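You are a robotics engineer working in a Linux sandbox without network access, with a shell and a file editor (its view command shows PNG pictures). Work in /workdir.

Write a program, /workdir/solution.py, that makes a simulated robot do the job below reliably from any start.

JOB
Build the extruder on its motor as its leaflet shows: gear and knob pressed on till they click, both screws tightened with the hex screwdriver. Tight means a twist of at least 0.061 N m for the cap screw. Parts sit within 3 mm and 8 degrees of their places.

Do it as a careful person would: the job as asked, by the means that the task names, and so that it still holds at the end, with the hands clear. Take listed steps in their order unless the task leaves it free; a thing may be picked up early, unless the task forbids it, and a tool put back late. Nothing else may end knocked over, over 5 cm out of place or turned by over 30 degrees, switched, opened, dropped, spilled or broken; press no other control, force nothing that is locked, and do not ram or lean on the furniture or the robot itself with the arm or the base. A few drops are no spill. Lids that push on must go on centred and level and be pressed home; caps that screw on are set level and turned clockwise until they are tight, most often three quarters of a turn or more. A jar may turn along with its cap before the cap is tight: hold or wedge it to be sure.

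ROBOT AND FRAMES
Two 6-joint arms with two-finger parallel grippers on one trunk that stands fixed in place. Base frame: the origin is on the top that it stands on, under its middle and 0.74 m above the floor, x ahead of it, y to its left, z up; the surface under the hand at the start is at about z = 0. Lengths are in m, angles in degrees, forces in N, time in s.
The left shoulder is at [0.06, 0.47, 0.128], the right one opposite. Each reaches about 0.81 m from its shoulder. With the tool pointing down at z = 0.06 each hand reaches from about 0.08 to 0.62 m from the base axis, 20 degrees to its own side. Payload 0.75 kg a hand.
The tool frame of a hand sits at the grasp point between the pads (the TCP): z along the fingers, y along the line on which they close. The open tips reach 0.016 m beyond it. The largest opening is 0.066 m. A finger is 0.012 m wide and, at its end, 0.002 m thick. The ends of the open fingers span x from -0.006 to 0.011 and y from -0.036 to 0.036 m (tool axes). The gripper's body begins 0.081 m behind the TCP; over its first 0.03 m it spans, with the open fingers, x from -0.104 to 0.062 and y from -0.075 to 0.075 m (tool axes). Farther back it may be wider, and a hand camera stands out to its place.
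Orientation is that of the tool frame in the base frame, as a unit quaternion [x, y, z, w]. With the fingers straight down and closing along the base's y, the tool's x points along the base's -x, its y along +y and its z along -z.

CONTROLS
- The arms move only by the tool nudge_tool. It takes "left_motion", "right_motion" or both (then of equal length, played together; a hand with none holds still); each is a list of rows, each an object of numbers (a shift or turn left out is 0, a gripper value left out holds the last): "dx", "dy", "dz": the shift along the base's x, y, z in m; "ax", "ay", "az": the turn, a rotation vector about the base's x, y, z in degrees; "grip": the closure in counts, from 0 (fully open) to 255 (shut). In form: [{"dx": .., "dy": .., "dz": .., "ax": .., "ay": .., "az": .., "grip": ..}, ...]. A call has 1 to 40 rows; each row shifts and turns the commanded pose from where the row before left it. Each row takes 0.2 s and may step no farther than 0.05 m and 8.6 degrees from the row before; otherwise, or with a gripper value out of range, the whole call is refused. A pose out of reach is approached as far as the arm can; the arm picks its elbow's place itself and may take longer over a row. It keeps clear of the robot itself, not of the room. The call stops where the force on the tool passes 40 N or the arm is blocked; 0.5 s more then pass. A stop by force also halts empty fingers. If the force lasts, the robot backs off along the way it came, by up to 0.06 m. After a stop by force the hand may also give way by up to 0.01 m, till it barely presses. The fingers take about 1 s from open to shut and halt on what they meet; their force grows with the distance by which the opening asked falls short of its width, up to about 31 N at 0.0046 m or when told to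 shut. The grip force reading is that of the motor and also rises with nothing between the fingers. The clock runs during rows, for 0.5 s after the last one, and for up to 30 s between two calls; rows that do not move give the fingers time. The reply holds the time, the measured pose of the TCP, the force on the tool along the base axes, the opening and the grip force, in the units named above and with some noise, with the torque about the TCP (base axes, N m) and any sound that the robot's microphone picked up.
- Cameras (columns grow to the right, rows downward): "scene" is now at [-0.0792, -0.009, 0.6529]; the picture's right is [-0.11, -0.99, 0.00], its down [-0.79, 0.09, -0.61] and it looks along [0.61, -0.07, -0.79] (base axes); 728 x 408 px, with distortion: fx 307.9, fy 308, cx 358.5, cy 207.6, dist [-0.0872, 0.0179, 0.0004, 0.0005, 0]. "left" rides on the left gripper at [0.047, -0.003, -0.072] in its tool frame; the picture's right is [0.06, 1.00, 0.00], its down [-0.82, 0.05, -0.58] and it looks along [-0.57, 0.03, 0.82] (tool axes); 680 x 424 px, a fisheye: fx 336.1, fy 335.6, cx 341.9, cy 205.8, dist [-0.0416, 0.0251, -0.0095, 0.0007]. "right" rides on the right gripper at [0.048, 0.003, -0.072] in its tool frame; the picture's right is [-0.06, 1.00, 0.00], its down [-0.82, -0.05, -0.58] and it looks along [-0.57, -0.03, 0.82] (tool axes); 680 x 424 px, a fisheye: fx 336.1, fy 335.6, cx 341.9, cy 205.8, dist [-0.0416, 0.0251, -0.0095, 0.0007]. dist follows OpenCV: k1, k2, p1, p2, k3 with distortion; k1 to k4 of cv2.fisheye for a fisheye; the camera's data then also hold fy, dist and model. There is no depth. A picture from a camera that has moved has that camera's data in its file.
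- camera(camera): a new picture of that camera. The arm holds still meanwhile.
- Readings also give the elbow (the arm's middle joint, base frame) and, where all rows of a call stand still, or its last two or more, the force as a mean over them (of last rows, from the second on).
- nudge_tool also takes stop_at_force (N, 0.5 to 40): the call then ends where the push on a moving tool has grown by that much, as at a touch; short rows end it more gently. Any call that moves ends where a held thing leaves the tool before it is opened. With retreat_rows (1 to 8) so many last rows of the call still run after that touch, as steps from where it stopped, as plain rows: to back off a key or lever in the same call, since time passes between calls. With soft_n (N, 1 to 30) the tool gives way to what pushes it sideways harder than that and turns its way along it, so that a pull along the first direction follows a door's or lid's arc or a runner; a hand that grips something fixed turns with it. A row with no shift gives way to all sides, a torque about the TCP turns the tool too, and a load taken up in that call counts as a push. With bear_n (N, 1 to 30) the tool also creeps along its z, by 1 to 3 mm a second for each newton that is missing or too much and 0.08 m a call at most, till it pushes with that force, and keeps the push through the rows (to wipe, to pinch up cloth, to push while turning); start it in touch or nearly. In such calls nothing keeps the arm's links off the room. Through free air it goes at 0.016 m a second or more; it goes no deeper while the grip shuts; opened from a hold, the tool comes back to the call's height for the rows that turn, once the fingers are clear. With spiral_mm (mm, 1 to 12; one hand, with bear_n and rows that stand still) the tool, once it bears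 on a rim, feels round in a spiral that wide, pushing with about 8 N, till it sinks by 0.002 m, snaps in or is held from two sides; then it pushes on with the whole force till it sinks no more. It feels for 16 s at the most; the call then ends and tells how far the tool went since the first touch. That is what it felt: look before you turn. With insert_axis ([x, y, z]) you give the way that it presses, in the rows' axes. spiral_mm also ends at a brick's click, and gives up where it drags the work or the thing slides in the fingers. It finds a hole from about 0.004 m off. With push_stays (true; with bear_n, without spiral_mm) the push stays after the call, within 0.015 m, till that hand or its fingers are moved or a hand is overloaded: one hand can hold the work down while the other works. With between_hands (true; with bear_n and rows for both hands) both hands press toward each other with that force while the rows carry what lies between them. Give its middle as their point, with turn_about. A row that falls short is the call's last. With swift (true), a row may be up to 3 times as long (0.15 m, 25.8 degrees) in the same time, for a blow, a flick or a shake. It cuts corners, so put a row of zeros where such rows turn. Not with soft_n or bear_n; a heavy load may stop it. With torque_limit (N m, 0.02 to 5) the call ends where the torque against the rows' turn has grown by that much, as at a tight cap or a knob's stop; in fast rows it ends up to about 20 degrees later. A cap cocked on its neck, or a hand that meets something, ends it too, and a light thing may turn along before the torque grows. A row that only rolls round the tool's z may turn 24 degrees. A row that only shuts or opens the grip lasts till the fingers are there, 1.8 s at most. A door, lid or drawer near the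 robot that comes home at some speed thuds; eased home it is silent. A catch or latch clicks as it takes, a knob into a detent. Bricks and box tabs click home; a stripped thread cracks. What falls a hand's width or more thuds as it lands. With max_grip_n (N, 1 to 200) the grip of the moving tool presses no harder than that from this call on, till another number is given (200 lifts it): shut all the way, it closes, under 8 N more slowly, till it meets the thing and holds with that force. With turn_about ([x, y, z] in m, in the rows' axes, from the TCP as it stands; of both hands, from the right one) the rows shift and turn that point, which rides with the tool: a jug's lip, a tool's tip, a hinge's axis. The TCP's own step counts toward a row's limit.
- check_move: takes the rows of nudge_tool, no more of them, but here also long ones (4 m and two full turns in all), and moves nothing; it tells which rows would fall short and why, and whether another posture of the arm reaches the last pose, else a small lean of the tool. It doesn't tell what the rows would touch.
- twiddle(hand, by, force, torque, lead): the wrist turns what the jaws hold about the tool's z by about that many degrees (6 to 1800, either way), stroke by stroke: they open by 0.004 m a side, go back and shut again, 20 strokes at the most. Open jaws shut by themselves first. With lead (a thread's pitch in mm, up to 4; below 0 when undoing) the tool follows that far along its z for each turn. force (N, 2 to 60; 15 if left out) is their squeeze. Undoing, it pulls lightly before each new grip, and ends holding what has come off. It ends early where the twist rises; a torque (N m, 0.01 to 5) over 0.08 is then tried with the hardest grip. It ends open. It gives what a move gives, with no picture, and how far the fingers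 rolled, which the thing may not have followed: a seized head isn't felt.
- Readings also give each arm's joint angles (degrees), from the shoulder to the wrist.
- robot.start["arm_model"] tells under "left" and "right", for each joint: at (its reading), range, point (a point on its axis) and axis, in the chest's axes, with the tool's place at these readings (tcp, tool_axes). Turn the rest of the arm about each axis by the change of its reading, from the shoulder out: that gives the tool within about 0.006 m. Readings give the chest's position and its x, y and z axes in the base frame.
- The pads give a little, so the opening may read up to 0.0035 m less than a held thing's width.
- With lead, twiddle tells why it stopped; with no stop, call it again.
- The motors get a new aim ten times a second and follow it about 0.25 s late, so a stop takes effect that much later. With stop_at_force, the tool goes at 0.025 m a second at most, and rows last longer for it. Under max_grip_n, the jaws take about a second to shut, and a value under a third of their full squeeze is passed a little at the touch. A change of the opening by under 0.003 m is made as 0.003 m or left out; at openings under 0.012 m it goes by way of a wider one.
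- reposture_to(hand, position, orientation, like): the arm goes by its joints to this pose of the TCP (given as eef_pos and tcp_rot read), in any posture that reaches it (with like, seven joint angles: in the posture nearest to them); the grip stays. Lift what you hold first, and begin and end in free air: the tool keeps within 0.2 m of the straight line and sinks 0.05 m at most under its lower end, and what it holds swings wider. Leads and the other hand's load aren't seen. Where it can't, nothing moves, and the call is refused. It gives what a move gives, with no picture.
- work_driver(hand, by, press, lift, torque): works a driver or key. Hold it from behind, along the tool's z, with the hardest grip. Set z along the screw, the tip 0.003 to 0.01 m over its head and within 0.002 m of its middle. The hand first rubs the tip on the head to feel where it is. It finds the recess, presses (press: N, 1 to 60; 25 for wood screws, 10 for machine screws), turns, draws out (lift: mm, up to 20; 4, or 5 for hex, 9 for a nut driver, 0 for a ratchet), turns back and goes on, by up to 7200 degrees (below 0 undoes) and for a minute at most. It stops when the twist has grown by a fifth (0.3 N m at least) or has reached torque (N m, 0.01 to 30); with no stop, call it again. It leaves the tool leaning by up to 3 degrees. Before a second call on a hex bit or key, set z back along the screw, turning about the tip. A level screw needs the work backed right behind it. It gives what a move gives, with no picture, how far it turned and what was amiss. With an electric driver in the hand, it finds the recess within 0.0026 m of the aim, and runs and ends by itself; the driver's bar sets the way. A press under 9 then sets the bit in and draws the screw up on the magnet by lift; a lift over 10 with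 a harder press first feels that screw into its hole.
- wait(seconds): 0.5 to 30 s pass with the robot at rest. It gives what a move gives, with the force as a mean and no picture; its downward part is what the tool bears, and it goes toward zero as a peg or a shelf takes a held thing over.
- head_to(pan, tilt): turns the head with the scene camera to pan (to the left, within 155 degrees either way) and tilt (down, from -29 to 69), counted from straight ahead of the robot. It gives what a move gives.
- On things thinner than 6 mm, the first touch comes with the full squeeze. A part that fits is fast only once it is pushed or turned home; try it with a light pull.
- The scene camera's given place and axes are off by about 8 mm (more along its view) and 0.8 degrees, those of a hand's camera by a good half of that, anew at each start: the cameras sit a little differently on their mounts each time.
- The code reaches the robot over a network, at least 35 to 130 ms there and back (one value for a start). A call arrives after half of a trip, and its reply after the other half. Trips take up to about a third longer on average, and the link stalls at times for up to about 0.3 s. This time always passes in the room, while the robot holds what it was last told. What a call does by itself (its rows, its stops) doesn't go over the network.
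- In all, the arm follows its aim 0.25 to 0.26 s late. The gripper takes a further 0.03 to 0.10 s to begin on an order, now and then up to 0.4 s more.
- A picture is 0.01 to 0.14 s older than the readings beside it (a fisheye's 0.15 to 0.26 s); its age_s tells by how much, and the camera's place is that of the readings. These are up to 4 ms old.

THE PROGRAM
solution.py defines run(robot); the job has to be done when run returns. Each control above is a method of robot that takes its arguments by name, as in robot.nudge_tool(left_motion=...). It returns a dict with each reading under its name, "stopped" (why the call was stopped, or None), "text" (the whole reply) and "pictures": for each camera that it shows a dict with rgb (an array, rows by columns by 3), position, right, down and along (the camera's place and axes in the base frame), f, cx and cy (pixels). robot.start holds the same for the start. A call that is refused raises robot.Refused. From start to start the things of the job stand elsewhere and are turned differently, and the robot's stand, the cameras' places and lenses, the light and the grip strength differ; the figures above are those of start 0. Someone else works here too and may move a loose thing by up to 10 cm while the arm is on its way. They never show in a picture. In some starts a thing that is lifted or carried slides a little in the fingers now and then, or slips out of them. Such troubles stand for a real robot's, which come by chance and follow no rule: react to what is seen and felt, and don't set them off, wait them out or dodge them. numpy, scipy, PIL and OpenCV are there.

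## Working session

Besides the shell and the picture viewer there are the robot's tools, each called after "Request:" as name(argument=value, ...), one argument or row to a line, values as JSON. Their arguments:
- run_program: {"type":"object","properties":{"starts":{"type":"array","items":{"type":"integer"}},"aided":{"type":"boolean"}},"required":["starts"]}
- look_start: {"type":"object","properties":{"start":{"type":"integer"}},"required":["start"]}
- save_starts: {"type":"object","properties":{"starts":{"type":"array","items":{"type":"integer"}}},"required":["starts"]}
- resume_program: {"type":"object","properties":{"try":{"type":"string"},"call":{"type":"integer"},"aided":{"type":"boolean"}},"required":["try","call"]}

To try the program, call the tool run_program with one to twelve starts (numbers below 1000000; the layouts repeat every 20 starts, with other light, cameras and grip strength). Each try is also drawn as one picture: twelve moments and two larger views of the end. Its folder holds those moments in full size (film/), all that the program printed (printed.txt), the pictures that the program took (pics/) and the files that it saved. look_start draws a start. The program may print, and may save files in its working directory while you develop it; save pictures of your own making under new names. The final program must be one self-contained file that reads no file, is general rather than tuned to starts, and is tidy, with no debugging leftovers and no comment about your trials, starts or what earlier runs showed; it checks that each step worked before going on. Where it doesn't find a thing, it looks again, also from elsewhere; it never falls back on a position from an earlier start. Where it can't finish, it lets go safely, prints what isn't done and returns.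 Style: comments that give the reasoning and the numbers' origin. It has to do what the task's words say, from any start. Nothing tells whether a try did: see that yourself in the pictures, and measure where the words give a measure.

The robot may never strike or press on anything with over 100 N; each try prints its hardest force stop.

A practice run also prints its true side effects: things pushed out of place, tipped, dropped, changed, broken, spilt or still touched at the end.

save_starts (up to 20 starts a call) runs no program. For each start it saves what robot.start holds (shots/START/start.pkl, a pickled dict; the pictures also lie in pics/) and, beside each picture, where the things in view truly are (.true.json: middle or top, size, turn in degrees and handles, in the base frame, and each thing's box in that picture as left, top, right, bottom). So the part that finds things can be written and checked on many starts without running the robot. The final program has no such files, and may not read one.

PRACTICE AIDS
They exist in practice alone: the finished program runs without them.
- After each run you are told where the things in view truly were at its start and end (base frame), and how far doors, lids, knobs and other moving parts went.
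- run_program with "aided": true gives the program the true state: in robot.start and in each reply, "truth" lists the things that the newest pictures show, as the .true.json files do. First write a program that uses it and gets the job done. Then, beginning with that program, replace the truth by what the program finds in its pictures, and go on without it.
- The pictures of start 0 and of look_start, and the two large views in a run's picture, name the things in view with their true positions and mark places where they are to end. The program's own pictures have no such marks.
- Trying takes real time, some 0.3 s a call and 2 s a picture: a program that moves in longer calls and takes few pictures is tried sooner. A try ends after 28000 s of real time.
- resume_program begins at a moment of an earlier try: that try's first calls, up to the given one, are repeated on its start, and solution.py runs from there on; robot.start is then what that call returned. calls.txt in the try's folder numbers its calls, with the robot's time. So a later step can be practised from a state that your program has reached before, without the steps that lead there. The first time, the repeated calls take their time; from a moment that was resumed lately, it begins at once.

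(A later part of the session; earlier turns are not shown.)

```bash
cd /workdir && cat src/50_servo.py src/60_cell.py dev/wrap.py dev/exp2.py dev/make.sh
```

```text
# ---------------------------------------------------------------------------------------------
# Moving an arm
# ---------------------------------------------------------------------------------------------

WOBBLE = (0.35, 0.35, 0.35, 0.12, 0.12, 0.12)      # what the joint errors leave unexplained, anew in each posture
SLACK = np.array([0.2, 0.85, 0.5, 0.12, 0.15, 0.15])      # by friction a joint stays this far behind its command
OPEN = 66.0


class Arm:
    """One arm. Goals are true poses of a frame that rides on the hand; the joints are commanded
    past their goals by what friction holds them back, which is learnt as they move."""

    def __init__(self, robot, world, hand):
        self.robot, self.hand, self.load = robot, hand, None
        self.chain = Chain(world, hand)
        self.tool = Frame(world, self.chain, np.eye(4), WOBBLE)
        self.read(robot.start)
        mount = inverse(self.chain.at) @ View(robot.start['pictures'][hand]).told
        self.camera = Frame(world, self.tool, mount, (4, 4, 5, 0.4, 0.4, 0.4))
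        self.tips = Frame(world, self.tool, TIPS, (1.2, 0.6, 1.2, 0.4, 0.4, 0.4))
        self.command, self.lead, self.slack, self.way = self.joints, np.zeros(6), SLACK, np.zeros(6)

    def read(self, reply):
        told = {key[len(self.hand) + 1:]: value for key, value in reply.items() if key.startswith(self.hand + '_')}
        self.joints = joints_for(self.hand, pose(1000 * np.array(told['eef_pos']), Rotation.from_quat(told['tcp_rot']).as_matrix()))
        self.width, self.force = 1000 * told['width'], np.array(told.get('mean force', told['wrist_force']))
        kept = np.exp(-max(0.0, np.abs(self.joints - self.chain.joints).max() - 0.2) / 6)
        self.tool.local = twist(kept * twist_of(self.tool.local))
        self.tool.fade(kept, WOBBLE)
        self.chain.joints = self.joints
        return reply

    def send(self, commands, **options):
        """Runs through these joint commands, a row each where the limits of a row allow."""
        poses, rows = [tool_at(self.hand, self.command)], []
        for start, end in zip([self.command] + commands, commands):
            step = twist_of(inverse(poses[-1]) @ tool_at(self.hand, end))
            count = int(max(length(step[:3]) / 42, length(step[3:]) / 7.5)) + 1
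            poses += [tool_at(self.hand, start + (end - start) * (i + 1) / count) for i in range(count)]
        for a, b in zip(poses, poses[1:]):
            values = np.r_[(b - a)[:3, 3] / 1000, turn_of(b[:3, :3] @ a[:3, :3].T)]
            rows.append(dict(zip(('dx', 'dy', 'dz', 'ax', 'ay', 'az'), values.tolist())))
        self.command = commands[-1]
        for first in range(0, len(rows), 40):
            reply = self.read(self.robot.nudge_tool(**{self.hand + '_motion': rows[first:first + 40]}, **options))
            if reply['stopped']:
                # A stop leaves the command on the rows' line, as far along as the tool got.
                line = [between(a, b, s) for a, b in zip(poses, poses[1:]) for s in np.linspace(0, 1, 9)]
                here = tool_at(self.hand, self.joints)[:3, 3]
                self.command = joints_for(self.hand, min(line, key=lambda at: length(at[:3, 3] - here)))
                break
        return reply

    def follow(self, goals, free=True, **options):
        """Takes the joints through these readings. In free air, what they miss goes into the next command."""
        start, commands, way = self.joints, [], np.zeros(6)
        ahead, moving = self.command - start, np.ptp([start] + goals, axis=0) > 0.015
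        for last, goal in zip([start] + goals, goals):
            way = np.where(moving & (np.abs(goal - last) > 0.002), np.sign(goal - last), way)
            before, ahead = ahead, np.where(way == 0, ahead, self.lead + way * self.slack)
            if not commands and np.abs(ahead - before).max() > 0.5:
                commands.append(start + 0.85 * ahead + 0.15 * before)      # so that all joints set off together
            commands.append(np.where(moving, goal, start) + ahead)
        reply = self.send(commands, **options)
        if free and not reply['stopped']:
            miss, short = np.abs(way) * (goals[-1] - self.joints), np.abs(goals[-1] - start).max() < 4
            slack = np.clip(self.slack + 0.25 * way * miss * (way * self.way < 0) * short, 0.3 * SLACK, 1.5 * SLACK)
            self.lead, self.slack = self.lead + miss - way * (slack - self.slack), slack
            self.way = np.where(way == 0, self.way, way) * short
        return reply

    def joints_at(self, frame, goal):
        """The joint readings that put the frame there; a goal too far out is met with a lean."""
        joints = joints_for(self.hand, drawn_in(self.hand, goal @ inverse(frame.at) @ self.chain.at, STRETCH + 4))
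        return joints - self.chain.errors(joints)

    def joints_near(self, frame, goal, used, weights):
        """The same for a goal close by, moving only some joints and minding only some directions."""
        grip, joints = inverse(self.chain.at) @ frame.at, self.joints.copy()
        for _ in range(3):
            frames = links(self.hand, joints + self.chain.errors(joints))
            now = frames[-1] @ grip
            slopes = np.array([carried(pose(-now[:3, 3]) @ frames[i])[:, 3 + AXES[i]] for i in used])
            error = np.r_[(goal - now)[:3, 3], turn_of(goal[:3, :3] @ now[:3, :3].T)]
            joints[used] += np.linalg.lstsq((slopes * weights).T, error * weights, rcond=None)[0]
        return joints

    def line(self, frame, start, goal, step):
        """Joint readings along a straight line, slower at its ends."""
        gap = twist_of(inverse(start) @ goal)
        return [self.joints_at(frame, between(start, goal, s)) for s in eased(max(length(gap[:3]) / step, length(gap[3:]) / 5))]

    def move(self, frame, goal, step=10.0, **options):
        return self.follow(self.line(frame, frame.at, goal, step), **options)

    def rise(self, height, step=10.0):
        return self.move(self.tips, raised(self.tips.at, height), step, free=False)

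    def trim(self, frame, goal, within):
        """Sets the frame sideways and in yaw with the wrist alone, whose joints have the least slack."""
        for _ in range(8):
            miss = np.r_[(goal - frame.at)[:2, 3], 0.5 * turn_of(goal[:3, :3] @ frame.at[:3, :3].T)[2]]
            if length(miss) < within:
                break
            self.follow([self.joints_near(frame, goal, [3, 4, 5], (1, 1, 0, 0, 0, 1))])

    def open_to(self, width):
        counts = int(np.clip(round(255 * (1 - width / OPEN)), 0, 255))
        return self.read(self.robot.nudge_tool(**{self.hand + '_motion': [{'grip': counts}]}))

    def picture(self):
        """A picture from the hand at rest, with the fingers masked out."""
        self.read(self.robot.wait(seconds=0.5))      # a picture is a quarter of a second old
        view = View(self.robot.camera(camera=self.hand)['pictures'][self.hand])
        view.camera = self.camera
        return view

    def mask_fingers(self, view):
        outline = [FAR_END + 1.5 * (FAR - FAR_END), FAR_END, NEAR_END, OUTER_END, OUTER_END + 1.35 * (OUTER - OUTER_END)]
        path = np.concatenate([np.linspace(a, b, 8) for a, b in zip(outline, outline[1:])])
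        hidden = np.zeros_like(view.free)
        for side, points in zip((1, -1), both_sides(path, self.width)):
            pixels = view.project(moved(inverse(self.camera.at) @ self.tips.at, points))
            beyond = [(view.centre[0] + side * 999, pixels[-1, 1]), (view.centre[0] + side * 999, 999), (pixels[0, 0], 999)]
            cv2.fillPoly(hidden, [np.round(np.r_[pixels, beyond]).astype(np.int32)], 1)
        view.free[cv2.dilate(hidden, np.ones((7, 7), np.uint8)) > 0] = 0


def eased(rows):
    """Shares of a way of about so many rows, with a gentle start and end."""
    if rows < 1:
        return [1.0]
    count = int(rows) + 2
    speeds = np.minimum(np.minimum(np.arange(count) + 1, count - np.arange(count)), 2.5)
    return np.cumsum(speeds) / speeds.sum()


# ---------------------------------------------------------------------------------------------
# The table: looking at things and getting about between them
# ---------------------------------------------------------------------------------------------

class Thing(Frame):
    """Something on the table. It counts as an obstacle while its place is known."""

    def __init__(self, world, name, shape, period=360, rest=0.0):
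        super().__init__(world, None, np.eye(4), np.zeros(6))
        self.name, self.shape, self.period, self.rest, self.known = name, shape, period, rest, False

    def stand(self, x, y, yaw, spread, yaw_spread):
        self.put(None, upright(x, y, self.rest, yaw), (spread, spread, 0.05, 0.1, 0.1, yaw_spread))
        self.known = True


def hand_pose(point, yaw, lean):
    """Fingers down, then leant towards the hand's camera, which at yaw 0 is on the side of -x."""
    return upright(*point, yaw) @ pose(rotation=turn((0, -lean, 0))) @ DOWN


class Cell:
    def __init__(self, robot):
        self.robot, self.world, self.things = robot, World(), []
        self.arms = [Arm(robot, self.world, hand) for hand in ('right', 'left')]

    def add(self, thing):
        self.things.append(thing)
        return thing

    # Looking

    def search(self, view, thing):
        """Fits the thing to the picture, trying as widely as its pose is in doubt."""
        into = inverse(view.camera.at)
        expected, shape = into @ thing.at, thing.shape
        middle = moved(expected, shape.middle)
        others = [(other.shape, into @ other.at) for other in self.things if other.known and other is not thing
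                  and length(np.cross(moved(into @ other.at, other.shape.middle), unit(middle))) < other.shape.radius + shape.radius]
        doubt = self.world.doubt(thing, view.camera) + np.diag(np.square([0.2] * 3 + [0.2] * 3))
        about = carried(pose(-shape.middle))
        centred, sight = about @ doubt @ about.T, unit(middle) @ expected[:3, :3]
        scale, deep = view.focal[0] / length(middle), np.sqrt(sight @ centred[:3, :3] @ sight)
        reach = 2.5 * scale * np.sqrt(np.trace(centred[:3, :3]) - deep ** 2)
        # The fit pulls in from some 3 pixels off, so the starts lie 6 pixels apart at the rim.
        step = 6 / (scale * shape.radius)
        yaws = spaced(min(2 * np.sqrt(doubt[5, 5]), thing.period / 2), np.degrees(step))
        depths = spaced(2 * deep, step * length(middle))
        if reach < 3 and len(yaws) == len(depths) == 1:
            return view.fit(shape, expected, expected, np.linalg.inv(doubt), others, (2, 1.5, 1, 1))
        starts = [pose(depth * unit(middle)) @ expected @ upright(*shape.middle, yaw) @ pose(-shape.middle)
                  for yaw in yaws for depth in depths]
        return view.find(shape, starts, np.linalg.inv(doubt), int(np.clip(reach, 6, 80)), others, 3 + min(len(starts) // 2, 5))

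    def measure(self, view, thing, least=0.5):
        """Learns the thing's pose from the picture, if the picture bears it out."""
        fit = self.search(view, thing)
        seen = fit.score >= least and fit.count >= 25
        if seen:
            self.world.learn(thing, view.camera, fit)
        return seen

    def look(self, arm):
        view = arm.picture()
        arm.mask_fingers(view)
        return view

    # Keeping clear

    def clearance(self, points, but=()):
        """How near the points come to any known thing that is not in a hand."""
        nearest = 50.0
        for thing in self.things:
            if thing.known and thing not in but and all(thing is not arm.load for arm in self.arms):
                local = moved(inverse(thing.at), points)
                near = local[length(local - thing.shape.middle) < thing.shape.radius + nearest]
                if len(near):
                    nearest = min(nearest, thing.shape.distance(near).min())
        return nearest

    def viewpoint(self, arm, point, distance, yaw=0.0, lean=0.0):
        """A free pose of the fingertips, so far from the point, in which the camera sees the point past
        them. The yaw wished for counts from the direction in which the arm reaches."""
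        sight = unit(-(inverse(arm.tips.at) @ arm.camera.at)[:3, 3])
        away, options = np.asarray(point) - SHOULDERS[arm.hand], []
        for more_yaw, other_lean in product(range(-180, 180, 15), range(0, 70, 10)):
            tips = hand_pose(point, np.degrees(np.arctan2(away[1], away[0])) + yaw + more_yaw, other_lean) @ pose(-distance * sight)
            options.append((strain(arm.hand, tips @ inverse(TIPS)) + (more_yaw / 40) ** 2 + ((other_lean - lean) / 20) ** 2, tips))
        for cost, tips in sorted(options, key=lambda option: option[0]):
            points = moved(tips, hand_points(OPEN))
            if cost < np.inf and min(self.clearance(points), points[:, 2].min()) > 22:
                return tips
        return None

    def travel(self, arm, frame, goal, lowest=45.0):
        """Up, across and down again, and no higher than it takes to clear everything, so that
        nothing could fall far."""
        start, points = frame.at, moved(inverse(arm.chain.at) @ arm.tips.at, hand_points(arm.width)[::3])
        if arm.load:
            points = np.r_[points, moved(inverse(arm.chain.at) @ arm.load.at, arm.load.shape.corners)]
        for height in np.arange(min(start[2, 3], goal[2, 3]), 330, 15):
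            ends = [raised(at, max(0.0, height - at[2, 3])) for at in (start, goal)]
            first, last = (arm.joints_at(frame, at) for at in ends)
            gap = twist_of(inverse(ends[0]) @ ends[1])
            across = [first + s * (last - first) for s in eased(max(length(gap[:3]) / 28, np.abs(last - first).max() / 7))]
            swept = [moved(tool_at(arm.hand, joints + arm.chain.errors(joints)), points) for joints in [first] + across]
            if min(at[:, 2].min() for at in swept) > lowest and all(self.clearance(at) > 14 for at in swept):
                break
        up, down = (arm.line(frame, a, b, 20) if length((a - b)[:3, 3]) > 1 else [] for a, b in ((start, ends[0]), (ends[1], goal)))
        return arm.follow(up + across + down)

    def park(self, arm):
        """High up at its own side, out of the other arm's way and the scene camera's."""
        goal = hand_pose((200, np.sign(SHOULDERS[arm.hand][1]) * 330, 290), 0, 0)
        if length((goal - arm.tips.at)[:3, 3]) > 40:
            self.travel(arm, arm.tips, goal, lowest=100)


def spaced(extent, step):
    """Values a step apart that come within half a step of anything up to that extent from zero."""
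    count = int(round(extent / step))
    return np.arange(-count, count + 1) * step


# ---- development wrapper ----
import pickle, sys, time
np.set_printoptions(precision=2, suppress=True, linewidth=200)
LOG, SHOTS, CLOCK = [], [], [0.0, 0, 0]
def note(*a):
    LOG.append(f'[{CLOCK[1]:3d} t{CLOCK[0]:.0f} p{CLOCK[2]}] ' + ' '.join(f'{x:.2f}' if isinstance(x, float) else str(x) for x in a))
class Rec:
    def __init__(s, robot): s.r, s.log = robot, []; s.start = robot.start; s.Refused = robot.Refused; s.truth = robot.start.get('truth')
    def __getstate__(s): return {}
    def __getattr__(s, n):
        if n.startswith('__'): raise AttributeError(n)
        def f(**kw):
            r = getattr(s.r, n)(**kw); CLOCK[1] += 1; CLOCK[0] = r.get('time', CLOCK[0]); CLOCK[2] += n == 'camera'
            s.log.append((n, kw, {k: v for k, v in r.items() if k != 'pictures'}))
            if r.get('truth'): s.truth = r['truth']
            extra = [l for l in r.get('text', '').split('\n') if not l.startswith(('time', 'left', 'right', 'chest', 'head')) and l]
            if n != 'camera' and (extra or r.get('stopped')): note('  !', n, r.get('stopped'), '|', ' / '.join(extra)[:400])
            return r
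        return f
_search = Cell.search
def search(self, view, thing):
    before = inverse(view.camera.at) @ thing.at
    fit = _search(self, view, thing)
    d = pose(rotation=thing.at[:3, :3]); off = twist_of(d @ inverse(before) @ fit.at @ inverse(d))
    note('   see', thing.name, fit.score, fit.count, off)
    SHOTS.append(dict(pic=CLOCK[2], name=thing.name, fit=fit.at, score=fit.score, before=before, camera=view.camera.at,
                      free=np.packbits(view.free), all={t.name: inverse(view.camera.at) @ t.at for t in self.things if t.known},
                      held=[a.load.name for a in self.arms if a.load]))
    return fit
Cell.search = search
def finish(robot):
    open('log.txt', 'w').write('\n'.join(LOG) + '\n'); pickle.dump((robot.log, SHOTS), open('log.pkl', 'wb'))

def truth_of(robot, name):
    return [t for t in robot.start['truth'] if t['name'] == name]
def run(robot):
    robot = Rec(robot)
    try: go(robot)
    finally: finish(robot)
def go(robot):
    cell = Cell(robot); W = cell.world
    d = 1000 * np.array(truth_of(robot, 'hex screwdriver')[0]['centre'])
    motor = cell.add(Thing(W, 'motor', MOTOR)); motor.stand(d[0] - 50, d[1] + 251, 0, 6, 2)
    driver = cell.add(Thing(W, 'driver', DRIVER)); driver.stand(d[0], d[1], 0, 6, 2)
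    t = truth_of(robot, 'extruder leaflet')[0]
    leaf = cell.add(Thing(W, 'leaflet', LEAFLET)); leaf.stand(*moved(upright(*1000 * np.array(t['centre']), t['yaw'] + 90), (-96.5, 0, 0))[:2], t['yaw'] + 90, 6, 2)
    for arm in cell.arms: cell.park(arm)
    for arm in cell.arms:
        for distance, yaw, lean in ((130, 0, 0), (100, -70, 0), (100, 70, 0), (90, 0, 35), (110, -130, 10), (110, 130, 10), (200, 0, 20)):
            tips = cell.viewpoint(arm, moved(motor.at, (0, 0, 45)), distance + 25, yaw, lean)
            cell.travel(arm, arm.tips, tips)
            note(arm.hand, 'view', tips[:3, 3], 'miss', twist_of(inverse(tips) @ arm.tips.at))
            view = arm.picture()
            at = inverse(arm.camera.at) @ arm.tips.at
            fit = view.find(finger_edges(arm.width), [at], np.linalg.inv(W.doubt(arm.tips, arm.camera) + 0.04 * np.eye(6)), 40)
            note('   fingers', fit.score, twist_of(inverse(at) @ fit.at))
            if fit.score > 0.75: W.learn(arm.tips, arm.camera, fit)
            arm.mask_fingers(view)
            cell.measure(view, motor, 0.55)
        note(arm.chain.local, twist_of(arm.tips.local), motor.at[:3, 3], yaw_of(motor.at))
        # servo trials in free air
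        goal = hand_pose(moved(motor.at, (-70, 0, 110)), 0, 0)
        if strain(arm.hand, goal @ inverse(TIPS)) < 3:
            rng = np.random.default_rng(1)
            cell.travel(arm, arm.tips, raised(goal, 15))
            for k in range(16):
                g = pose((*rng.normal(size=2) * 0.7, 0)) @ goal
                arm.move(arm.tips, raised(goal, 18)); e0 = (arm.tips.at - raised(goal, 18))[:3, 3]
                arm.move(arm.tips, raised(g, 8), 4); e1 = (arm.tips.at - raised(g, 8))[:3, 3]
                def sink(z):
                    if k % 2: arm.move(arm.tips, pose(raised(g, z)[:3, 3], arm.tips.at[:3, :3]), 3)
                    else:
                        q = arm.joints_near(arm.tips, raised(g, z), [1, 2], (1, 1, 1, 0, 0, 0))
                        arm.follow([arm.joints + s * (q - arm.joints) for s in (0.5, 1.0)])
                    return (arm.tips.at - raised(g, z))[:3, 3]
                n = CLOCK[1]; arm.trim(arm.tips, g, 0.4); e2 = sink(2); arm.trim(arm.tips, g, 0.2); n = CLOCK[1] - n - 1; e3 = (arm.tips.at - raised(g, 2))[:3, 3]
                e4 = sink(-2); e5 = sink(-6)
                note('servo', k % 2, e0, e1, e2, n, e3, e4, e5, arm.slack)
        cell.park(arm)
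#!/bin/bash
cd /workdir; cat src/*.py > solution.py; for f in "$@"; do cat dev/$f.py >> solution.py; done; python3 -c "exec(open('solution.py').read())"
```

```bash
cd /workdir && cat dev/lib.py dev/exp4.py dev/raw3.py dev/droop3.py dev/kin4.py dev/hold2.py dev/bundle.py; ls runs runs/010* shots/0
```

```text
import glob, json, pickle, sys, os, time
for f in sorted(glob.glob('/workdir/src/*.py')):
    exec(compile(open(f).read(), f, 'exec'))
np.set_printoptions(precision=2, suppress=True, linewidth=180)
def loadpic(path):
    path = path.replace('.png', '')
    d = json.load(open(path + '.json')); d['rgb'] = cv2.imread(path + '.png')[..., ::-1].copy(); return d
def runpics(run): return [f for f in sorted(glob.glob(f'/workdir/runs/{run}*/pics/*.png'), key=lambda f: int(os.path.basename(f).split('_')[0])) if not os.path.basename(f).startswith('000')]
def draw(v, items, k=3, size=None, gain=1.3, centre=None, others=()):
    pts = [v.outline(s, at, [o for o in list(items) + list(others) if o[1] is not at])[1] for s, at in items]
    allp = np.concatenate(pts) if pts else np.zeros((0, 2))
    c = centre if centre is not None else ((allp.min(0) + allp.max(0)) / 2 if len(allp) else v.centre)
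    size = size or 480 // k
    o = np.round(np.array(c) - size / 2).astype(int)
    im = cv2.copyMakeBorder(v.rgb, 400, 400, 400, 400, cv2.BORDER_CONSTANT)[o[1] + 400:o[1] + 400 + size, o[0] + 400:o[0] + 400 + size]
    im = cv2.resize((255 * (im / 255.) ** (1 / gain)).astype(np.uint8), None, fx=k, fy=k, interpolation=cv2.INTER_CUBIC)
    for p, col in zip(pts, [(0, 255, 0), (255, 0, 255), (0, 255, 255), (255, 255, 0), (255, 128, 0)] * 4):
        for q in p: cv2.circle(im, tuple(np.round(((q - o + 0.5) * k - 0.5) * 16).astype(int)), 14, col, -1, cv2.LINE_AA, 4)
    return np.ascontiguousarray(im[::-1, ::-1, ::-1] if v.fisheye else im[..., ::-1])
def label(im, s): cv2.putText(im, str(s), (4, 16), 0, 0.5, (0, 255, 255), 1, cv2.LINE_AA); return im
def grid(ims, cols, out='/workdir/dev/a.png'):
    ims = list(ims)
    while len(ims) % cols: ims.append(np.zeros_like(ims[0]))
    cv2.imwrite(out, np.vstack([np.hstack(ims[i:i + cols]) for i in range(0, len(ims), cols)]))
def pri(*s): return np.diag(1/np.square(np.array(s,float)))

def run(robot):
    robot = Rec(robot)
    try: go(robot)
    finally: finish(robot)
def go(robot):
    cell = Cell(robot); arm = cell.arms[0]; cell.park(cell.arms[1])
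    def N(rows, **kw):
        arm.read(robot.nudge_tool(right_motion=rows, **kw)); return arm.tips.at[:3, 3]
    def R(d): return dict(dx=float(d[0]) / 1000, dy=float(d[1]) / 1000, dz=float(d[2]) / 1000)
    rng = np.random.default_rng(0)
    far = robot.start['right_eef_pos'][2] > 0 and abs(robot.start['truth'][0]['centre'][0] - 0.194) > 0.002
    p = np.array((366, -50, 125) if far else (300, -130, 125))
    arm.move(arm.tips, hand_pose(p, 0, 0)); az = np.degrees(np.arctan2(p[1] + 470, p[0] - 60)); B = turn((0, 0, az))
    def show(tag, E):
        E = np.array(E) @ B
        note(tag, 'sd', E.std(0)); 
        for k in range(3): note('    ', 'rtz'[k], ' '.join('%3d' % round(10 * e) for e in E[:, k]))
    for n in (20, 5, 2):
        E = []
        for i in range(8):
            N([R((0, 0, 5))] * 2); E.append(N([R((0, 0, -10 / n))] * n) - p)
        show(f'repeat {n} rows', E)
    for gain, dz, rows, wig in ((0.7, -0.5, 1, 0), (0.7, -0.5, 3, 0), (0.5, -1.5, 2, 0), (0.7, -0.5, 1, 1), (0.7, -0.25, 1, 0)):
        N([R((0, 0, 5))] * 5); a = N([R((0, 0, -2))] * 5); g = a + [*rng.normal(size=2) * 1.2, 0]; E = []
        count = int(min(15 / -dz, 30))
        for i in range(count):
            e = g - a; d = np.r_[gain * e[:2], dz] / rows
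            a = N(([{'az': 1.0}, {'az': -1.0}] if wig else []) + [R(d)] * rows); g[2] += dz; E.append(a - g)
        show(f'loop gain {gain} dz {dz} rows {rows} wig {wig}', E)
        N([R((0, 0, (-15 - count * dz) / 3))] * 3)
    for gain in (0.5, 1.0):
        E = []
        for k in range(4):
            g = a + [*rng.normal(size=2) * 0.8, 0]
            for i in range(9):
                a = N([R(np.r_[gain * (g - a)[:2], 0])]); E.append(a - g)
        show(f'level gain {gain}', E)
from lib import *
def reading(r,h): return pose(1000*np.array(r[h+'_eef_pos']),Rotation.from_quat(r[h+'_tcp_rot']).as_matrix())
log,_=pickle.load(open(f'../runs/{sys.argv[1]}/log.pkl','rb')); h='right'
st=pickle.load(open(f'../shots/{int(sys.argv[1].split("start")[1])%20}/start.pkl','rb')); cmd=reading(st,h); R=[]
for i,(n,kw,r) in enumerate(log):
    for w in kw.get(h+'_motion',[]):
        g=lambda k:w.get(k,0)
        cmd=pose(cmd[:3,3]+1000*np.array([g('dx'),g('dy'),g('dz')]),turn([g('ax'),g('ay'),g('az')])@cmd[:3,:3])
    if 'tag' in kw:
        T=reading(r,h); q=joints_for(h,T); F=links(h,q); f=np.array(r[h+'_wrist_force']); m=np.array(r[h+'_moment'])
        tau=[-(np.cross((T-F[j])[:3,3]/1000,f)+m)@F[j][:3,AXES[j]] for j in range(6)]
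        R.append((kw['tag'],joints_for(h,cmd),q,np.array(tau)))
W=1300; H=140; im=np.full((H*6+20,W,3),255,np.uint8); sx=W/len(R)
for k in range(6):
    d=np.array([r[1][k]-r[2][k] for r in R]); t=np.array([r[3][k] for r in R]); ok=slice(0,len(R)-5)
    a=np.polyfit(d[ok],t[ok],1); print(k,a,np.std((t-np.polyval(a,d))[ok]),np.std(t[:26]))
    for v,c in ((d-np.median(d),(200,0,0)),((t-a[1])/a[0]-np.median(d),(0,0,220))):
        cv2.polylines(im,[np.int32(np.c_[np.arange(len(R))*sx,20+H*k+70-90*v])],False,c)
for i,r in enumerate(R):
    if i==0 or r[0]!=R[i-1][0]: cv2.line(im,(int(i*sx),0),(int(i*sx),9999),(0,200,0)); cv2.putText(im,r[0],(int(i*sx)+2,12),0,.4,0)
cv2.imwrite('a.png',im)
from kin4 import *
from kin0 import reading
for run in ('007_start2','007_start4','007_start6'):
    st,log=pickle.load(open(f'../runs/{run}/log.pkl','rb'))
    for h in ('left','right'):
        c0=reading(st,h); cmd=np.eye(4); rows=[]; last=joints_for(h,c0)
        for i,(n,kw,r) in enumerate(log):
            if n!='nudge_tool' or h+'_motion' not in kw: continue
            if 'stop_at_force' in kw: break
            for w in kw[h+'_motion']:
                prev=cmd; cmd=pose(cmd[:3,3]+1000*np.array([w['dx'],w['dy'],w['dz']]),turn([w['ax'],w['ay'],w['az']])@cmd[:3,:3])
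            if log[i+1][0]=='wait': r=log[i+1][2]
            q=joints_for(h,reading(r,h))
            A=lambda c:pose(c[:3,3]+c0[:3,3],c[:3,:3]@c0[:3,:3])
            d=joints_for(h,A(cmd))-joints_for(h,A(prev))
            if len(kw[h+'_motion'])>1 and stretch(h,A(cmd))<590: rows.append((A(cmd),q,torques(h,q),np.sign(d)*(np.abs(d)>.3)))
        def res(x,rows=rows):
            return np.array([joints_for(h,pose(c[:3,3]+x[:3],c[:3,:3]@turn(x[3:6])))-q-x[6:12]*t-x[12:18]*s for c,q,t,s in rows])
        r=least_squares(lambda x:np.r_[res(x).ravel(),x*np.r_[[.01]*6,[.1]*12]],np.zeros(18),loss='soft_l1',f_scale=.3); x=r.x
        print(run,h,len(rows),'shift',x[:3],'turn',x[3:6],'to DOWN',turn_of(c0[:3,:3].T@DOWN[:3,:3]),'grav',x[7:11],'slack',x[12:],'sd',res(x).std(0))
from lib import *
from masks import *
from scipy.optimize import least_squares
from bundle import bundle
def build(q):
    h=23.52
    return Shape([box(-q['bx'],q['bx'],-q['by'],q['by'],0,q['zb']),box(-34.5,34.5,-34.5,34.5,3,28,plain=True),box(-27.7,27.7,-27.7,27.7,28,q['zu'],plain=True),box(-q['t'],q['t'],-q['t'],q['t'],q['zu'],q['zt']),
      Post(0,0,q['rS'],q['zt'],q['zS']),Post(h,-h,q['rP'],q['zt'],q['zP'])],
      rings=[(-h,s*h,q['rh'],q['zt']) for s in (1,-1)]+[(i*q['sx'],j*q['sy'],q['rs'],q['zs']) for i in (1,-1) for j in (1,-1)],spacing=1.2)
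Q=dict(bx=41.8,by=54.8,zb=3.4,t=28.56,zu=52.3,zt=59.0,rS=3.87,zS=97,rP=2.87,zP=87.3,rh=2.15,sx=30.5,sy=45.2,rs=3.4,zs=3.8)
def torques(h,q):
    F=links(h,q); coms=[(1,moved(F[1],(20,0,200)),0.8),(2,moved(F[2],(0,0,100)),0.32),(3,moved(F[3],(0,0,250)),0.41),(5,moved(F[5],(-10,0,85)),1.0)]
    t=np.zeros(6)
    for j,ax in enumerate((2,1,1,2,1,2)):
        for k,c,m in coms:
            if k>=j: t[j]+=np.cross((c-F[j][:3,3])/1e3,[0,0,-9.81*m])@F[j][:3,ax]
    return t
def model(o,p,use):
    t=o['tau']; d=p[:6]+p[12:18]*t*use[0]+p[18:24]*np.sign(o['dir'])*use[1]+p[24:30]*np.tanh(t/0.1)*use[2]
    return tool_at(o['h'],o['j']+d)@o['M0']@twist(p[6:12])
def solve(O,use,wob=(0.5,0.15),scale=False):
    def parts(x):
        P={'right':x[:30],'left':x[30:60]}; M=upright(*(np.array(O[0]['M'])+x[60:62]),x[62]); 
        return [twist_of(inverse(o['at'])@inverse(model(o,P[o['h']],use))@M)-0 for o in O],P,M
    Ws=[]
    for o in O:
        A=np.zeros((6,6)); 
        for k in range(6): A[:,k]=twist_of(inverse(o['at'])@twist(0.01*np.eye(6)[k])@o['at'])/0.01
        C=np.linalg.inv(o['info']+1e-4*np.eye(6))*4+A@np.diag(np.square([wob[0]]*3+[wob[1]]*3))@A.T
        Ws.append(np.linalg.cholesky(np.linalg.inv(C)).T)
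    sg=np.r_[[2]*6,4,4,4,.5,.5,.5,[0.5]*6,[.3]*6,[.5]*6]; sg=np.r_[sg,sg,5,5,0.01]
    def res(x): return np.r_[np.concatenate([W@e for W,e in zip(Ws,parts(x)[0])]),x/sg]
    r=least_squares(res,np.zeros(63),loss='soft_l1',max_nfev=8); e,P,M=parts(r.x)
    return r.x,P,M,r.cost
if __name__=='__main__':
  D=pickle.load(open('kin0.pkl','rb')); V={}
  for run,obs in D.items():
    st,log=pickle.load(open(f'../runs/{run}/log.pkl','rb')); pics=[r['pictures'][kw['camera']] for n,kw,r in log if n=='camera']
    last=st; dirs={h:np.zeros(6) for h in ('left','right')}; i=0
    from kin0 import reading
    for n,kw,r in log:
        if n=='camera': obs[i]['dir']=dirs[obs[i]['h']].copy(); i+=1; continue
        for h in dirs:
            d=joints_for(h,reading(r,h))-joints_for(h,reading(last,h)); dirs[h]=np.where(np.abs(d)>0.15,d,dirs[h])
        last=r
    for o,p in zip(obs,pics):
        o['v']=dark_fingers(View(p)); o['j']=joints_for(o['h'],o['tool']); o['tau']=torques(o['h'],o['j'])
    for h in ('left','right'):
        M0=twist(np.median([twist_of(inverse(o['tool'])@o['told']) for o in obs if o['h']==h],0))
        for o in obs:
            if o['h']==h: o['M0']=M0
  for it in range(3):
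    m=build(Q)
    for run,obs in D.items():
        O=[o for o in obs if o['score']>0.55] if it==0 else obs
        x,P,M,c=solve(O,(1,0,0)); 
        for o in obs:
            T=inverse(model(o,P[o['h']],(1,0,0)))@M
            f=o['v'].find(m,[T],pri(3,3,3,.4,.4,.4),12,tries=2); f=o['v'].fit(m,f.at,f.at,pri(5,5,5,2,2,2),spreads=(1,1,1))
            o.update(at=f.at,score=f.score,info=f.information,count=f.count)
        print(run,c,np.round([o['score'] for o in obs],2))
    if it<2:
        al=[o for obs in D.values() for o in obs][it::2]
        Q,L=bundle(build,Q,[(o['v'],(lambda at:lambda m,q,l:[(m,at@twist(l))])(o['at'])) for o in al],[np.zeros(6)]*len(al),(3,3,3,1,1,1),spreads=(1.5,1,1),verbose=False); print({k:round(v,2) for k,v in Q.items()})
  for obs in D.values():
    for o in obs: del o['v']
  pickle.dump(D,open('kin4.pkl','wb'))
from bundle import *
from masks import *
out=pickle.load(open('hold.pkl','rb'))
def build(q):
    H=Shape([box(-q['bw'],q['bw'],q['b0'],q['b1'],0,q['bz']),box(-q['sw'],q['sw'],q['s0'],q['s1'],q['bz'],q['sz']),box(-q['dw'],q['dw'],-q['dl'],q['dl'],q['bz'],q['dz'])],
            rings=[(0,q['ry'],q['rr'],q['bz']+1.2),(0,0,q['hr'],q['dz'])],spacing=1.5)
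    S=Shape([Post(0,0,q['r1'],0,q['hz']-4.2),Post(0,0,q['r2'],q['hz']-4.2,q['hz'])],spacing=.8)
    return H,S
q0=dict(bw=19.8,b0=-21.7,b1=99.4,bz=2.9,sw=9.06,s0=31.8,s1=91.4,sz=18.9,dw=11.75,dl=11.75,dz=43,ry=21.9,rr=3.9,hr=2.7,y1=45.7,y2=79.5,r1=2.1,r2=3.85,hz=35)
def items(at): return lambda m,q,l:[(m[0],at@twist(l))]+[(m[1],at@twist(l)@pose((0,q[k],4))) for k in('y1','y2')]
views=[]
for run,p,C,M,sc in out[:12]:
    v=dark_fingers(View(p)); at=inverse(C)@M@pose((52,-251,0)); views.append((v,at))
q=q0
for it in range(2):
    m=build(q); fits=[v.find(m[0],[at],pri(4,4,1,.3,.3,.7),14) for v,at in views]; print([round(f.score,2) for f in fits])
    V=[(v,items(f.at)) for (v,at),f in zip(views,fits)]
    q,L=bundle(build,q,V,[np.zeros(6)]*len(V),(2,2,1,.3,.3,.5),dict(r2=0.01),spreads=(1,1,1))
m=build(q); ims=[draw(v,fn(m,q,l)[1:2],k=8,size=55,gain=1.8) for (v,fn),l in list(zip(V,L))[7:10]]
HA=[f.at@twist(l) for f,l in zip(fits,L)]
for (v,at),h in zip(views,HA): pass
def buildd(q):
    return Shape([Solid(np.r_[polygon(6,q['r0'],q['z0']),polygon(6,q['R'],q['z1']),polygon(6,q['R'],q['z2']),polygon(6,q['r3'],q['z3'])]),Post(0,0,q['rs'],0,q['z0'])],spacing=2)
qd=dict(r0=7,z0=62,R=14,z1=73,z2=138,r3=10,z3=145,rs=2)
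for it in range(2):
    md=buildd(qd); V2=[]
    for (v,_),h in zip(views,HA):
        f=v.find(md,[h@pose((0,0,3.4))@twist(np.array([0,0,0,a,b,y])) for y in (0,30) for a,b in((0,0),(1.5,-1.5),(-1.5,-1.5),(1.5,1.5),(-1.5,1.5))],pri(.7,.7,.3,2,2,5),3,[(m[0],h)],tries=10)
        V2.append((v,(lambda at:lambda mm,q,l:[(mm,at@twist(l))])(f.at)))
    qd,L2=bundle(buildd,qd,V2,[np.zeros(6)]*len(V2),(.7,.7,.3,1,1,5),spreads=(3,2,1.5,1,1))
md=buildd(qd); ims+=[draw(v,fn(md,qd,l),k=2,size=220,gain=1.2) for (v,fn),l in [list(zip(V2,L2))[i] for i in(0,4,5)]]
grid(ims,3)
from lib import *
from scipy.spatial import cKDTree
def bundle(build, q0, views, locals0, lsig, qsig=None, spreads=(4,3,2,1.5,1,1,1), verbose=True):
    """build(q) -> model ; views: list of (View, fn(model, q, local6)-> [(shape, at)]) """
    names=list(q0); q=np.array([q0[k] for k in names],float); qa=q.copy(); L=[np.array(l,float) for l in locals0]
    qs=np.array([(qsig or {}).get(k,2.0) for k in names]); nq=len(q); off=np.cumsum([nq]+[len(l) for l in L])
    for spread in spreads:
        qd=dict(zip(names,q)); m=build(qd)
        pert=[]
        for j in range(nq):
            qq=q.copy(); qq[j]+=0.03; qq=dict(zip(names,qq)); pert.append((build(qq),qq))
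        H=np.zeros((off[-1],)*2); g=np.zeros(off[-1]); rms=[]
        for i,(v,fn) in enumerate(views):
            def out(m,qd,l,fast=False):
                items=fn(m,qd,l); o=[v.outline(s,at,[x for x in items if x[1] is not at]) for s,at in items]
                return np.concatenate([a[1] for a in o]),np.concatenate([a[2] for a in o])
            px,n=out(m,qd,L[i])
            if len(px)<5: rms.append((0,0)); continue
            d,c=v.nearest_edges(px,n,spread)
            def dist(m,qd,l):
                p2,n2=out(m,qd,l); dd,j=cKDTree(np.c_[p2,5*n2]).query(np.c_[px,5*n]); r=np.sum((p2[j]-px)*n2[j],1); return np.where(np.abs(r)<0.5,r,0)
            J=np.zeros((len(px),off[-1]))
            for j in range(nq): J[:,j]=dist(*pert[j],L[i])/0.03
            for j in range(len(L[i])): J[:,off[i]+j]=dist(m,qd,L[i]+0.02*np.eye(len(L[i]))[j])/0.02
            w=c/(1+(d/(0.7*spread))**2)**2
            H+=J.T@(J*w[:,None]); g+=J.T@(w*d); rms.append((round(float(np.sqrt(np.sum(w*d*d)/w.sum())),2),round(float(np.mean(c*np.exp(-.5*(d/.8)**2))),2)))
        pr=np.r_[1/qs**2,np.concatenate([1/np.array(lsig[i] if isinstance(lsig,list) else lsig,float)**2 for i in range(len(L))])]
        aw=np.r_[q-qa,np.concatenate([l-l0 for l,l0 in zip(L,locals0)])]
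        C=np.linalg.inv(H+np.diag(pr)); st=C@(g-pr*aw)*(1.3 if spread<2 else 1); q+=st[:nq]
        for i in range(len(L)): L[i]=L[i]+st[off[i]:off[i+1]]
    if verbose:
        print(' '.join(f'{k}={a:.2f}({b:.2f})' for k,a,b in zip(names,q,np.sqrt(np.diag(C))))); print(rms)
    return dict(zip(names,map(float,q))),L
runs:
002_start1
003_start0
004_start0
005_start0
006_start1
006_start2
006_start4
006_start6
007_start2
007_start4
007_start6
008_start0
008_start6
009_start0
010_start0
010_start2

runs/010_start0:
calls.txt
film
film.png
log.pkl
log.txt
pics
printed.txt
solution.py

runs/010_start2:
calls.txt
film
film.png
log.pkl
log.txt
pics
printed.txt
solution.py

shots/0:
pics
start.pkl
```

View /workdir/start0/pics/000_scene.png

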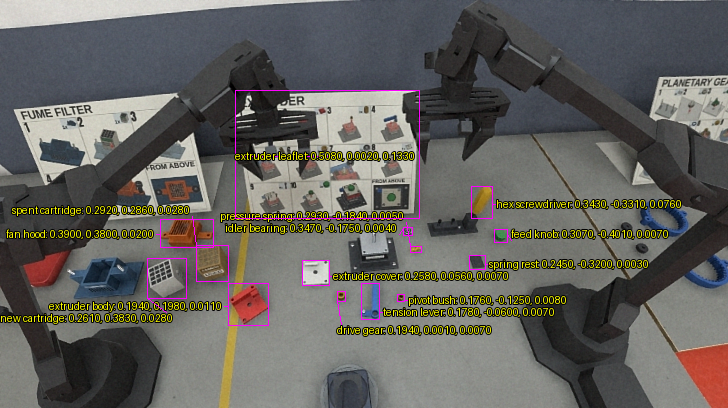

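```bash
cd /workdir && ls runs/004_start0/pics/*.png runs/005_start0/pics/*.png | xargs -n1 basename | tr '\n' ' '; cat shots/0/pics/000_scene.true.json | head -c 2500; cat runs/010_start0/log.txt | head -40
```

```text
000_left.png 000_right.png 000_scene.png 004_left.png 008_left.png 011_left.png 015_left.png 018_left.png 022_left.png 029_left.png 034_left.png 039_left.png 043_left.png 048_left.png 054_left.png 059_left.png 064_left.png 069_left.png 074_left.png 082_right.png 087_right.png 092_right.png 096_right.png 101_right.png 107_right.png 112_right.png 117_right.png 122_right.png 126_right.png 131_scene.png 000_left.png 000_right.png 000_scene.png 008_right.png 014_right.png 020_right.png 026_right.png 032_right.png 038_right.png 044_right.png 050_right.png 056_right.png 062_right.png 068_right.png 073_right.png 078_right.png 084_right.png 091_right.png 094_right.png 098_right.png 101_right.png 105_right.png 108_right.png 112_left.png 114_left.png 116_scene.png {"time_s": 0.0, "things": [{"name": "extruder body", "centre": [0.194, 0.198, 0.011], "size": [0.059, 0.059, 0.022], "yaw": 122.0, "tilt": 0, "foot_top_z": [0.0, 0.022], "box": [228, 283, 268, 325]}, {"name": "pivot bush", "centre": [0.176, -0.125, 0.008], "size": [0.011, 0.011, 0.016], "yaw": -98.0, "tilt": 0, "foot_top_z": [0.0, 0.016], "box": [397, 294, 404, 301]}, {"name": "tension lever", "centre": [0.178, -0.06, 0.007], "size": [0.075, 0.038, 0.014], "yaw": 172.0, "tilt": 0, "foot_top_z": [0.0, 0.014], "box": [361, 283, 379, 319]}, {"name": "idler bearing", "centre": [0.347, -0.175, 0.004], "size": [0.022, 0.022, 0.007], "yaw": 35.0, "tilt": 0, "foot_top_z": [0.0, 0.007], "box": [403, 227, 412, 235]}, {"name": "extruder cover", "centre": [0.258, 0.056, 0.007], "size": [0.059, 0.059, 0.014], "yaw": -93.0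, "tilt": 0, "foot_top_z": [0.0, 0.014], "box": [302, 260, 329, 285]}, {"name": "pressure spring", "centre": [0.293, -0.184, 0.005], "size": [0.011, 0.023, 0.011], "yaw": 12.0, "tilt": 0, "foot_top_z": [0.0, 0.011], "box": [410, 246, 421, 252]}, {"name": "cap screw", "centre": [0.345, -0.25, 0.022], "size": [0.008, 0.008, 0.035], "yaw": 90.0, "tilt": 0, "foot_top_z": [0.004, 0.039]}, {"name": "cap screw", "centre": [0.345, -0.284, 0.022], "size": [0.008, 0.008, 0.035], "yaw": 90.0, "tilt": 0, "foot_top_z": [0.004, 0.039]}, {"name": "drive gear", "centre": [0.194, 0.001, 0.007], "size": [0.018, 0.018, 0.014], "yaw": -158.0, "tilt": 0, "foot_top_z": [0.0, 0.014], "box": [337, 291, 345, 301]}, {"name": "feed knob", "centre": [0.307, -0.401, 0.007], "size": [0.028, 0.028, 0.014], "yaw": 174.0, "tilt": 0, "foot_top_z": [0.0, 0.014], "box": [494, 229, 507, 242]}, {"name": "hex screwdriver", "centre": [0.343, -0.331, 0.076], "size": [0.028, 0.024, 0.143], "yaw": -90.0, "tilt": 2, "foot_top_z": [0.003, 0.148], "box": [471, 186, 492, 218]}, {"name": "extruder leaflet", "centre": [0.508, 0.002, 0.133], "size": [0.42, 0.193, 0.265], "yaw": -94.0, "tilt": 0, "foot_top_z": [0.0, 0.265], "box": [235, 90, 419, 218]}, {"name": "spent cartridge", "centre": [0.292, 0.286, 0.028], "size": [0.05, 0.054, 0.056], "yaw": -78.0, "tilt": 0, "foot_top_z": [0.0, 0.056], "box": [196, 245, 228, 281]}, {"name": "spring rest", "centre": [0.245, -0.32, 0.003], "size": [0.028, 0.032, 0.005], "yaw": -90.0, "tilt": 0, "foot_top_z": [0.0, 0.005], "box": [469, 255, 485, 269]}, {"name": "fan hood", "centre": [0.39, 0.38, 0.02], "size": [0.134, 0.062, 0.04], "yaw": -96.0, "tilt": 0, "foot_t[ 18 t53 p0] repeat 20 rows sd [0.28 0.31 0.36]
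[ 18 t53 p0]      r -43 -39 -43 -37 -37 -39 -35 -38
[ 18 t53 p0]      t   6   5   8  10  13  13  12  13
[ 18 t53 p0]      z -48 -52 -56 -52 -53 -61 -56 -56
[ 34 t74 p0] repeat 5 rows sd [0.4  0.16 0.66]
[ 34 t74 p0]      r -38 -36 -43 -28 -39 -35 -39 -34
[ 34 t74 p0]      t  12  14  14  12  15  11  15  15
[ 34 t74 p0]      z -59 -56 -68 -50 -70 -65 -67 -57
[ 50 t90 p0] repeat 2 rows sd [0.43 0.06 0.58]
[ 50 t90 p0]      r -48 -43 -36 -36 -39 -43 -42 -35
[ 50 t90 p0]      t  15  14  14  14  14  14  16  14
[ 50 t90 p0]      z -75 -71 -61 -59 -71 -72 -66 -60
[ 82 t117 p0] loop gain 0.7 dz -0.5 rows 1 wig 0 sd [0.35 0.44 1.26]
[ 82 t117 p0]      r   0   0   1   1   0  -1  -5  -6   1   3   1   6   3  -6  -6  -4  -3  -3  -3   3   7   7   6   0   0  -2  -1  -1   0  -2
[ 82 t117 p0]      t   2   5   5   5   4   3   2   2  -7  -7  -7  -7  -8  -7  -7  -4   3   3   3   3   2   3   2   2   2   2   2   2   4   4
[ 82 t117 p0]      z   0   1   5   9   1   5   7  12  16  20  25  28  21  18  22  18  22  26  30  34  34  38  41  35  36  37  32  36  34  38
[115 t158 p0] loop gain 0.7 dz -0.5 rows 3 wig 0 sd [0.42 0.41 0.66]
[115 t158 p0]      r  -6  -3  -3   4  10  -1  -4  -3  -2   3   3   0  -2  -2  -1   0  -2  -3  -3  -3  -2   5   8  12   5  -1  -2   2   1  -2
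[115 t158 p0]      t   5   4   4   2  -1  -3  -5  -5  -6  -6  -7  -4  -4  -3  -2   5   4   4   4   4   4   4   5   1   4   3   2   1  -4  -5
[115 t158 p0]      z   4   9  14  14  21   7   5  10  14  17  20  15  18  21  17  20  11  14  18  22  26  29  32  30  20  14  17  20  23  16
[128 t173 p0] loop gain 0.5 dz -1.5 rows 2 wig 0 sd [0.53 0.68 1.53]
[128 t173 p0]      r  -2 -11  -4   1  -4   1   0   6   4 -11
[128 t173 p0]      t  -9 -12 -12 -10   2   2   3   4   5   1
[128 t173 p0]      z  -1  -8   3  14  11  19  27  39  40  25
[161 t214 p0] loop gain 0.7 dz -0.5 rows 1 wig 1 sd [0.68 0.26 0.78]
[161 t214 p0]      r -17 -18 -11   0   5  13   7   8   0   0  -1   1  -7  -6  -2  -6   2   1   7   6  -2  -3  -4  -3   0  -1   5   6   5  -4
[161 t214 p0]      t   5   3   3   2   0  -2   4  -1  -1  -1   1   0  -2  -3  -4  -6  -6  -2  -2  -3   0   0   0   1   2  -1   1   3   1   3
[161 t214 p0]      z  -2   3  -6   7   0   6  11   9   0   2  -6  -2  -3   1   5   9  15   6  10  -2 -17 -13  -8  -4   1   5   9  10  14  15
[194 t242 p0] loop gain 0.7 dz -0.25 rows 1 wig 0 sd [0.43 0.4  1.65]
[194 t242 p0]      r   8  -2  -2  -3  -3  -2  -2  -2  -2  -2  -1   1   2   2   4   5  -4  -6  -6  -5  -3  -3  -2  -1  -1   1   2  12  12   0
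[194 t242 p0]      t   1   3   4   4   4   3   3   3  -7  -7  -6  -7  -7  -7  -4  -3   1   2   2   2   2   2   3   2   2   2   3   1   1   5
[194 t242 p0]      z -15 -22 -18 -16 -13 -10  -7  -5  -2   1   3   6   9  12  12  15   4   7   9  13  15  18  21  24  27  30  33  36  38  23
[231 t273 p0] level gain 0.5 sd [0.49 0.47 2.15]
[231 t273 p0]      r   0   3   1   1   1   0  -1  -1  -1  12   9   9   7   5   4  -6  -7  -7  10  10   3   1  -2  -4  -6  -6  -6   5   5   3   3   3   3   2   1   0
[231 t273 p0]      t  -9  -9  -8  -5  -5  -4  -4  -4   2 -14  -5  -4   5   7   7   7   6   6  -4  -4  -1  -1  -1  -1  -3  -3  -1  -2  -2  -2  -2  -1  -1   1   1   2
[231 t273 p0]      z -48 -50 -51 -53 -54 -55 -55 -56 -56  -1  -3  -4  -7  -8  -9 -21 -22 -22   0   0  -8  -9 -13 -13 -15 -15 -15   1   1   1   1   1   2   2   2   3
[267 t302 p0] level gain 1.0 sd [0.64 0.38 0.65]
[267 t302 p0]      r  -9  -9  -8  -7  11  12  11  -7  -9  -8  -8   1   4   5   6   6   6   5   1   0  -1  -2  -5  -6  -5  -5  -4  -3   5   6   7   7   7   6  -1  -2
[267 t302 p0]      t  -2  -2   1   1   2   2   2   2   3  -8  -8  -1   2   2   4   4   4   4  -6  -7  -6  -3  -1   2   1   1   1   5   4   4   5   5   2   3  -4  -4
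[267 t302 p0]      z   0   1   2   3  21  22  22   3   1   0   1   7  11  12  10  10  11  10   0   0  -1  -1   2   2   2   3   3   2  11  12  13  13  13  12   5   5
```

```bash
cd /workdir && python3 -c "
import cv2
for f in ['008_left','011_left','015_left','018_left']:
    im=cv2.imread(f'runs/004_start0/pics/{f}.png'); print(im.shape)
import numpy as np
ims=[cv2.imread(f'runs/004_start0/pics/{f}.png')[::-1,::-1] for f in ['008_left','011_left','015_left','018_left']]
cv2.imwrite('dev/a.png',np.vstack([np.hstack(ims[:2]),np.hstack(ims[2:])]))
"
```

```text
(424, 680, 3)
(424, 680, 3)
(424, 680, 3)
(424, 680, 3)
```

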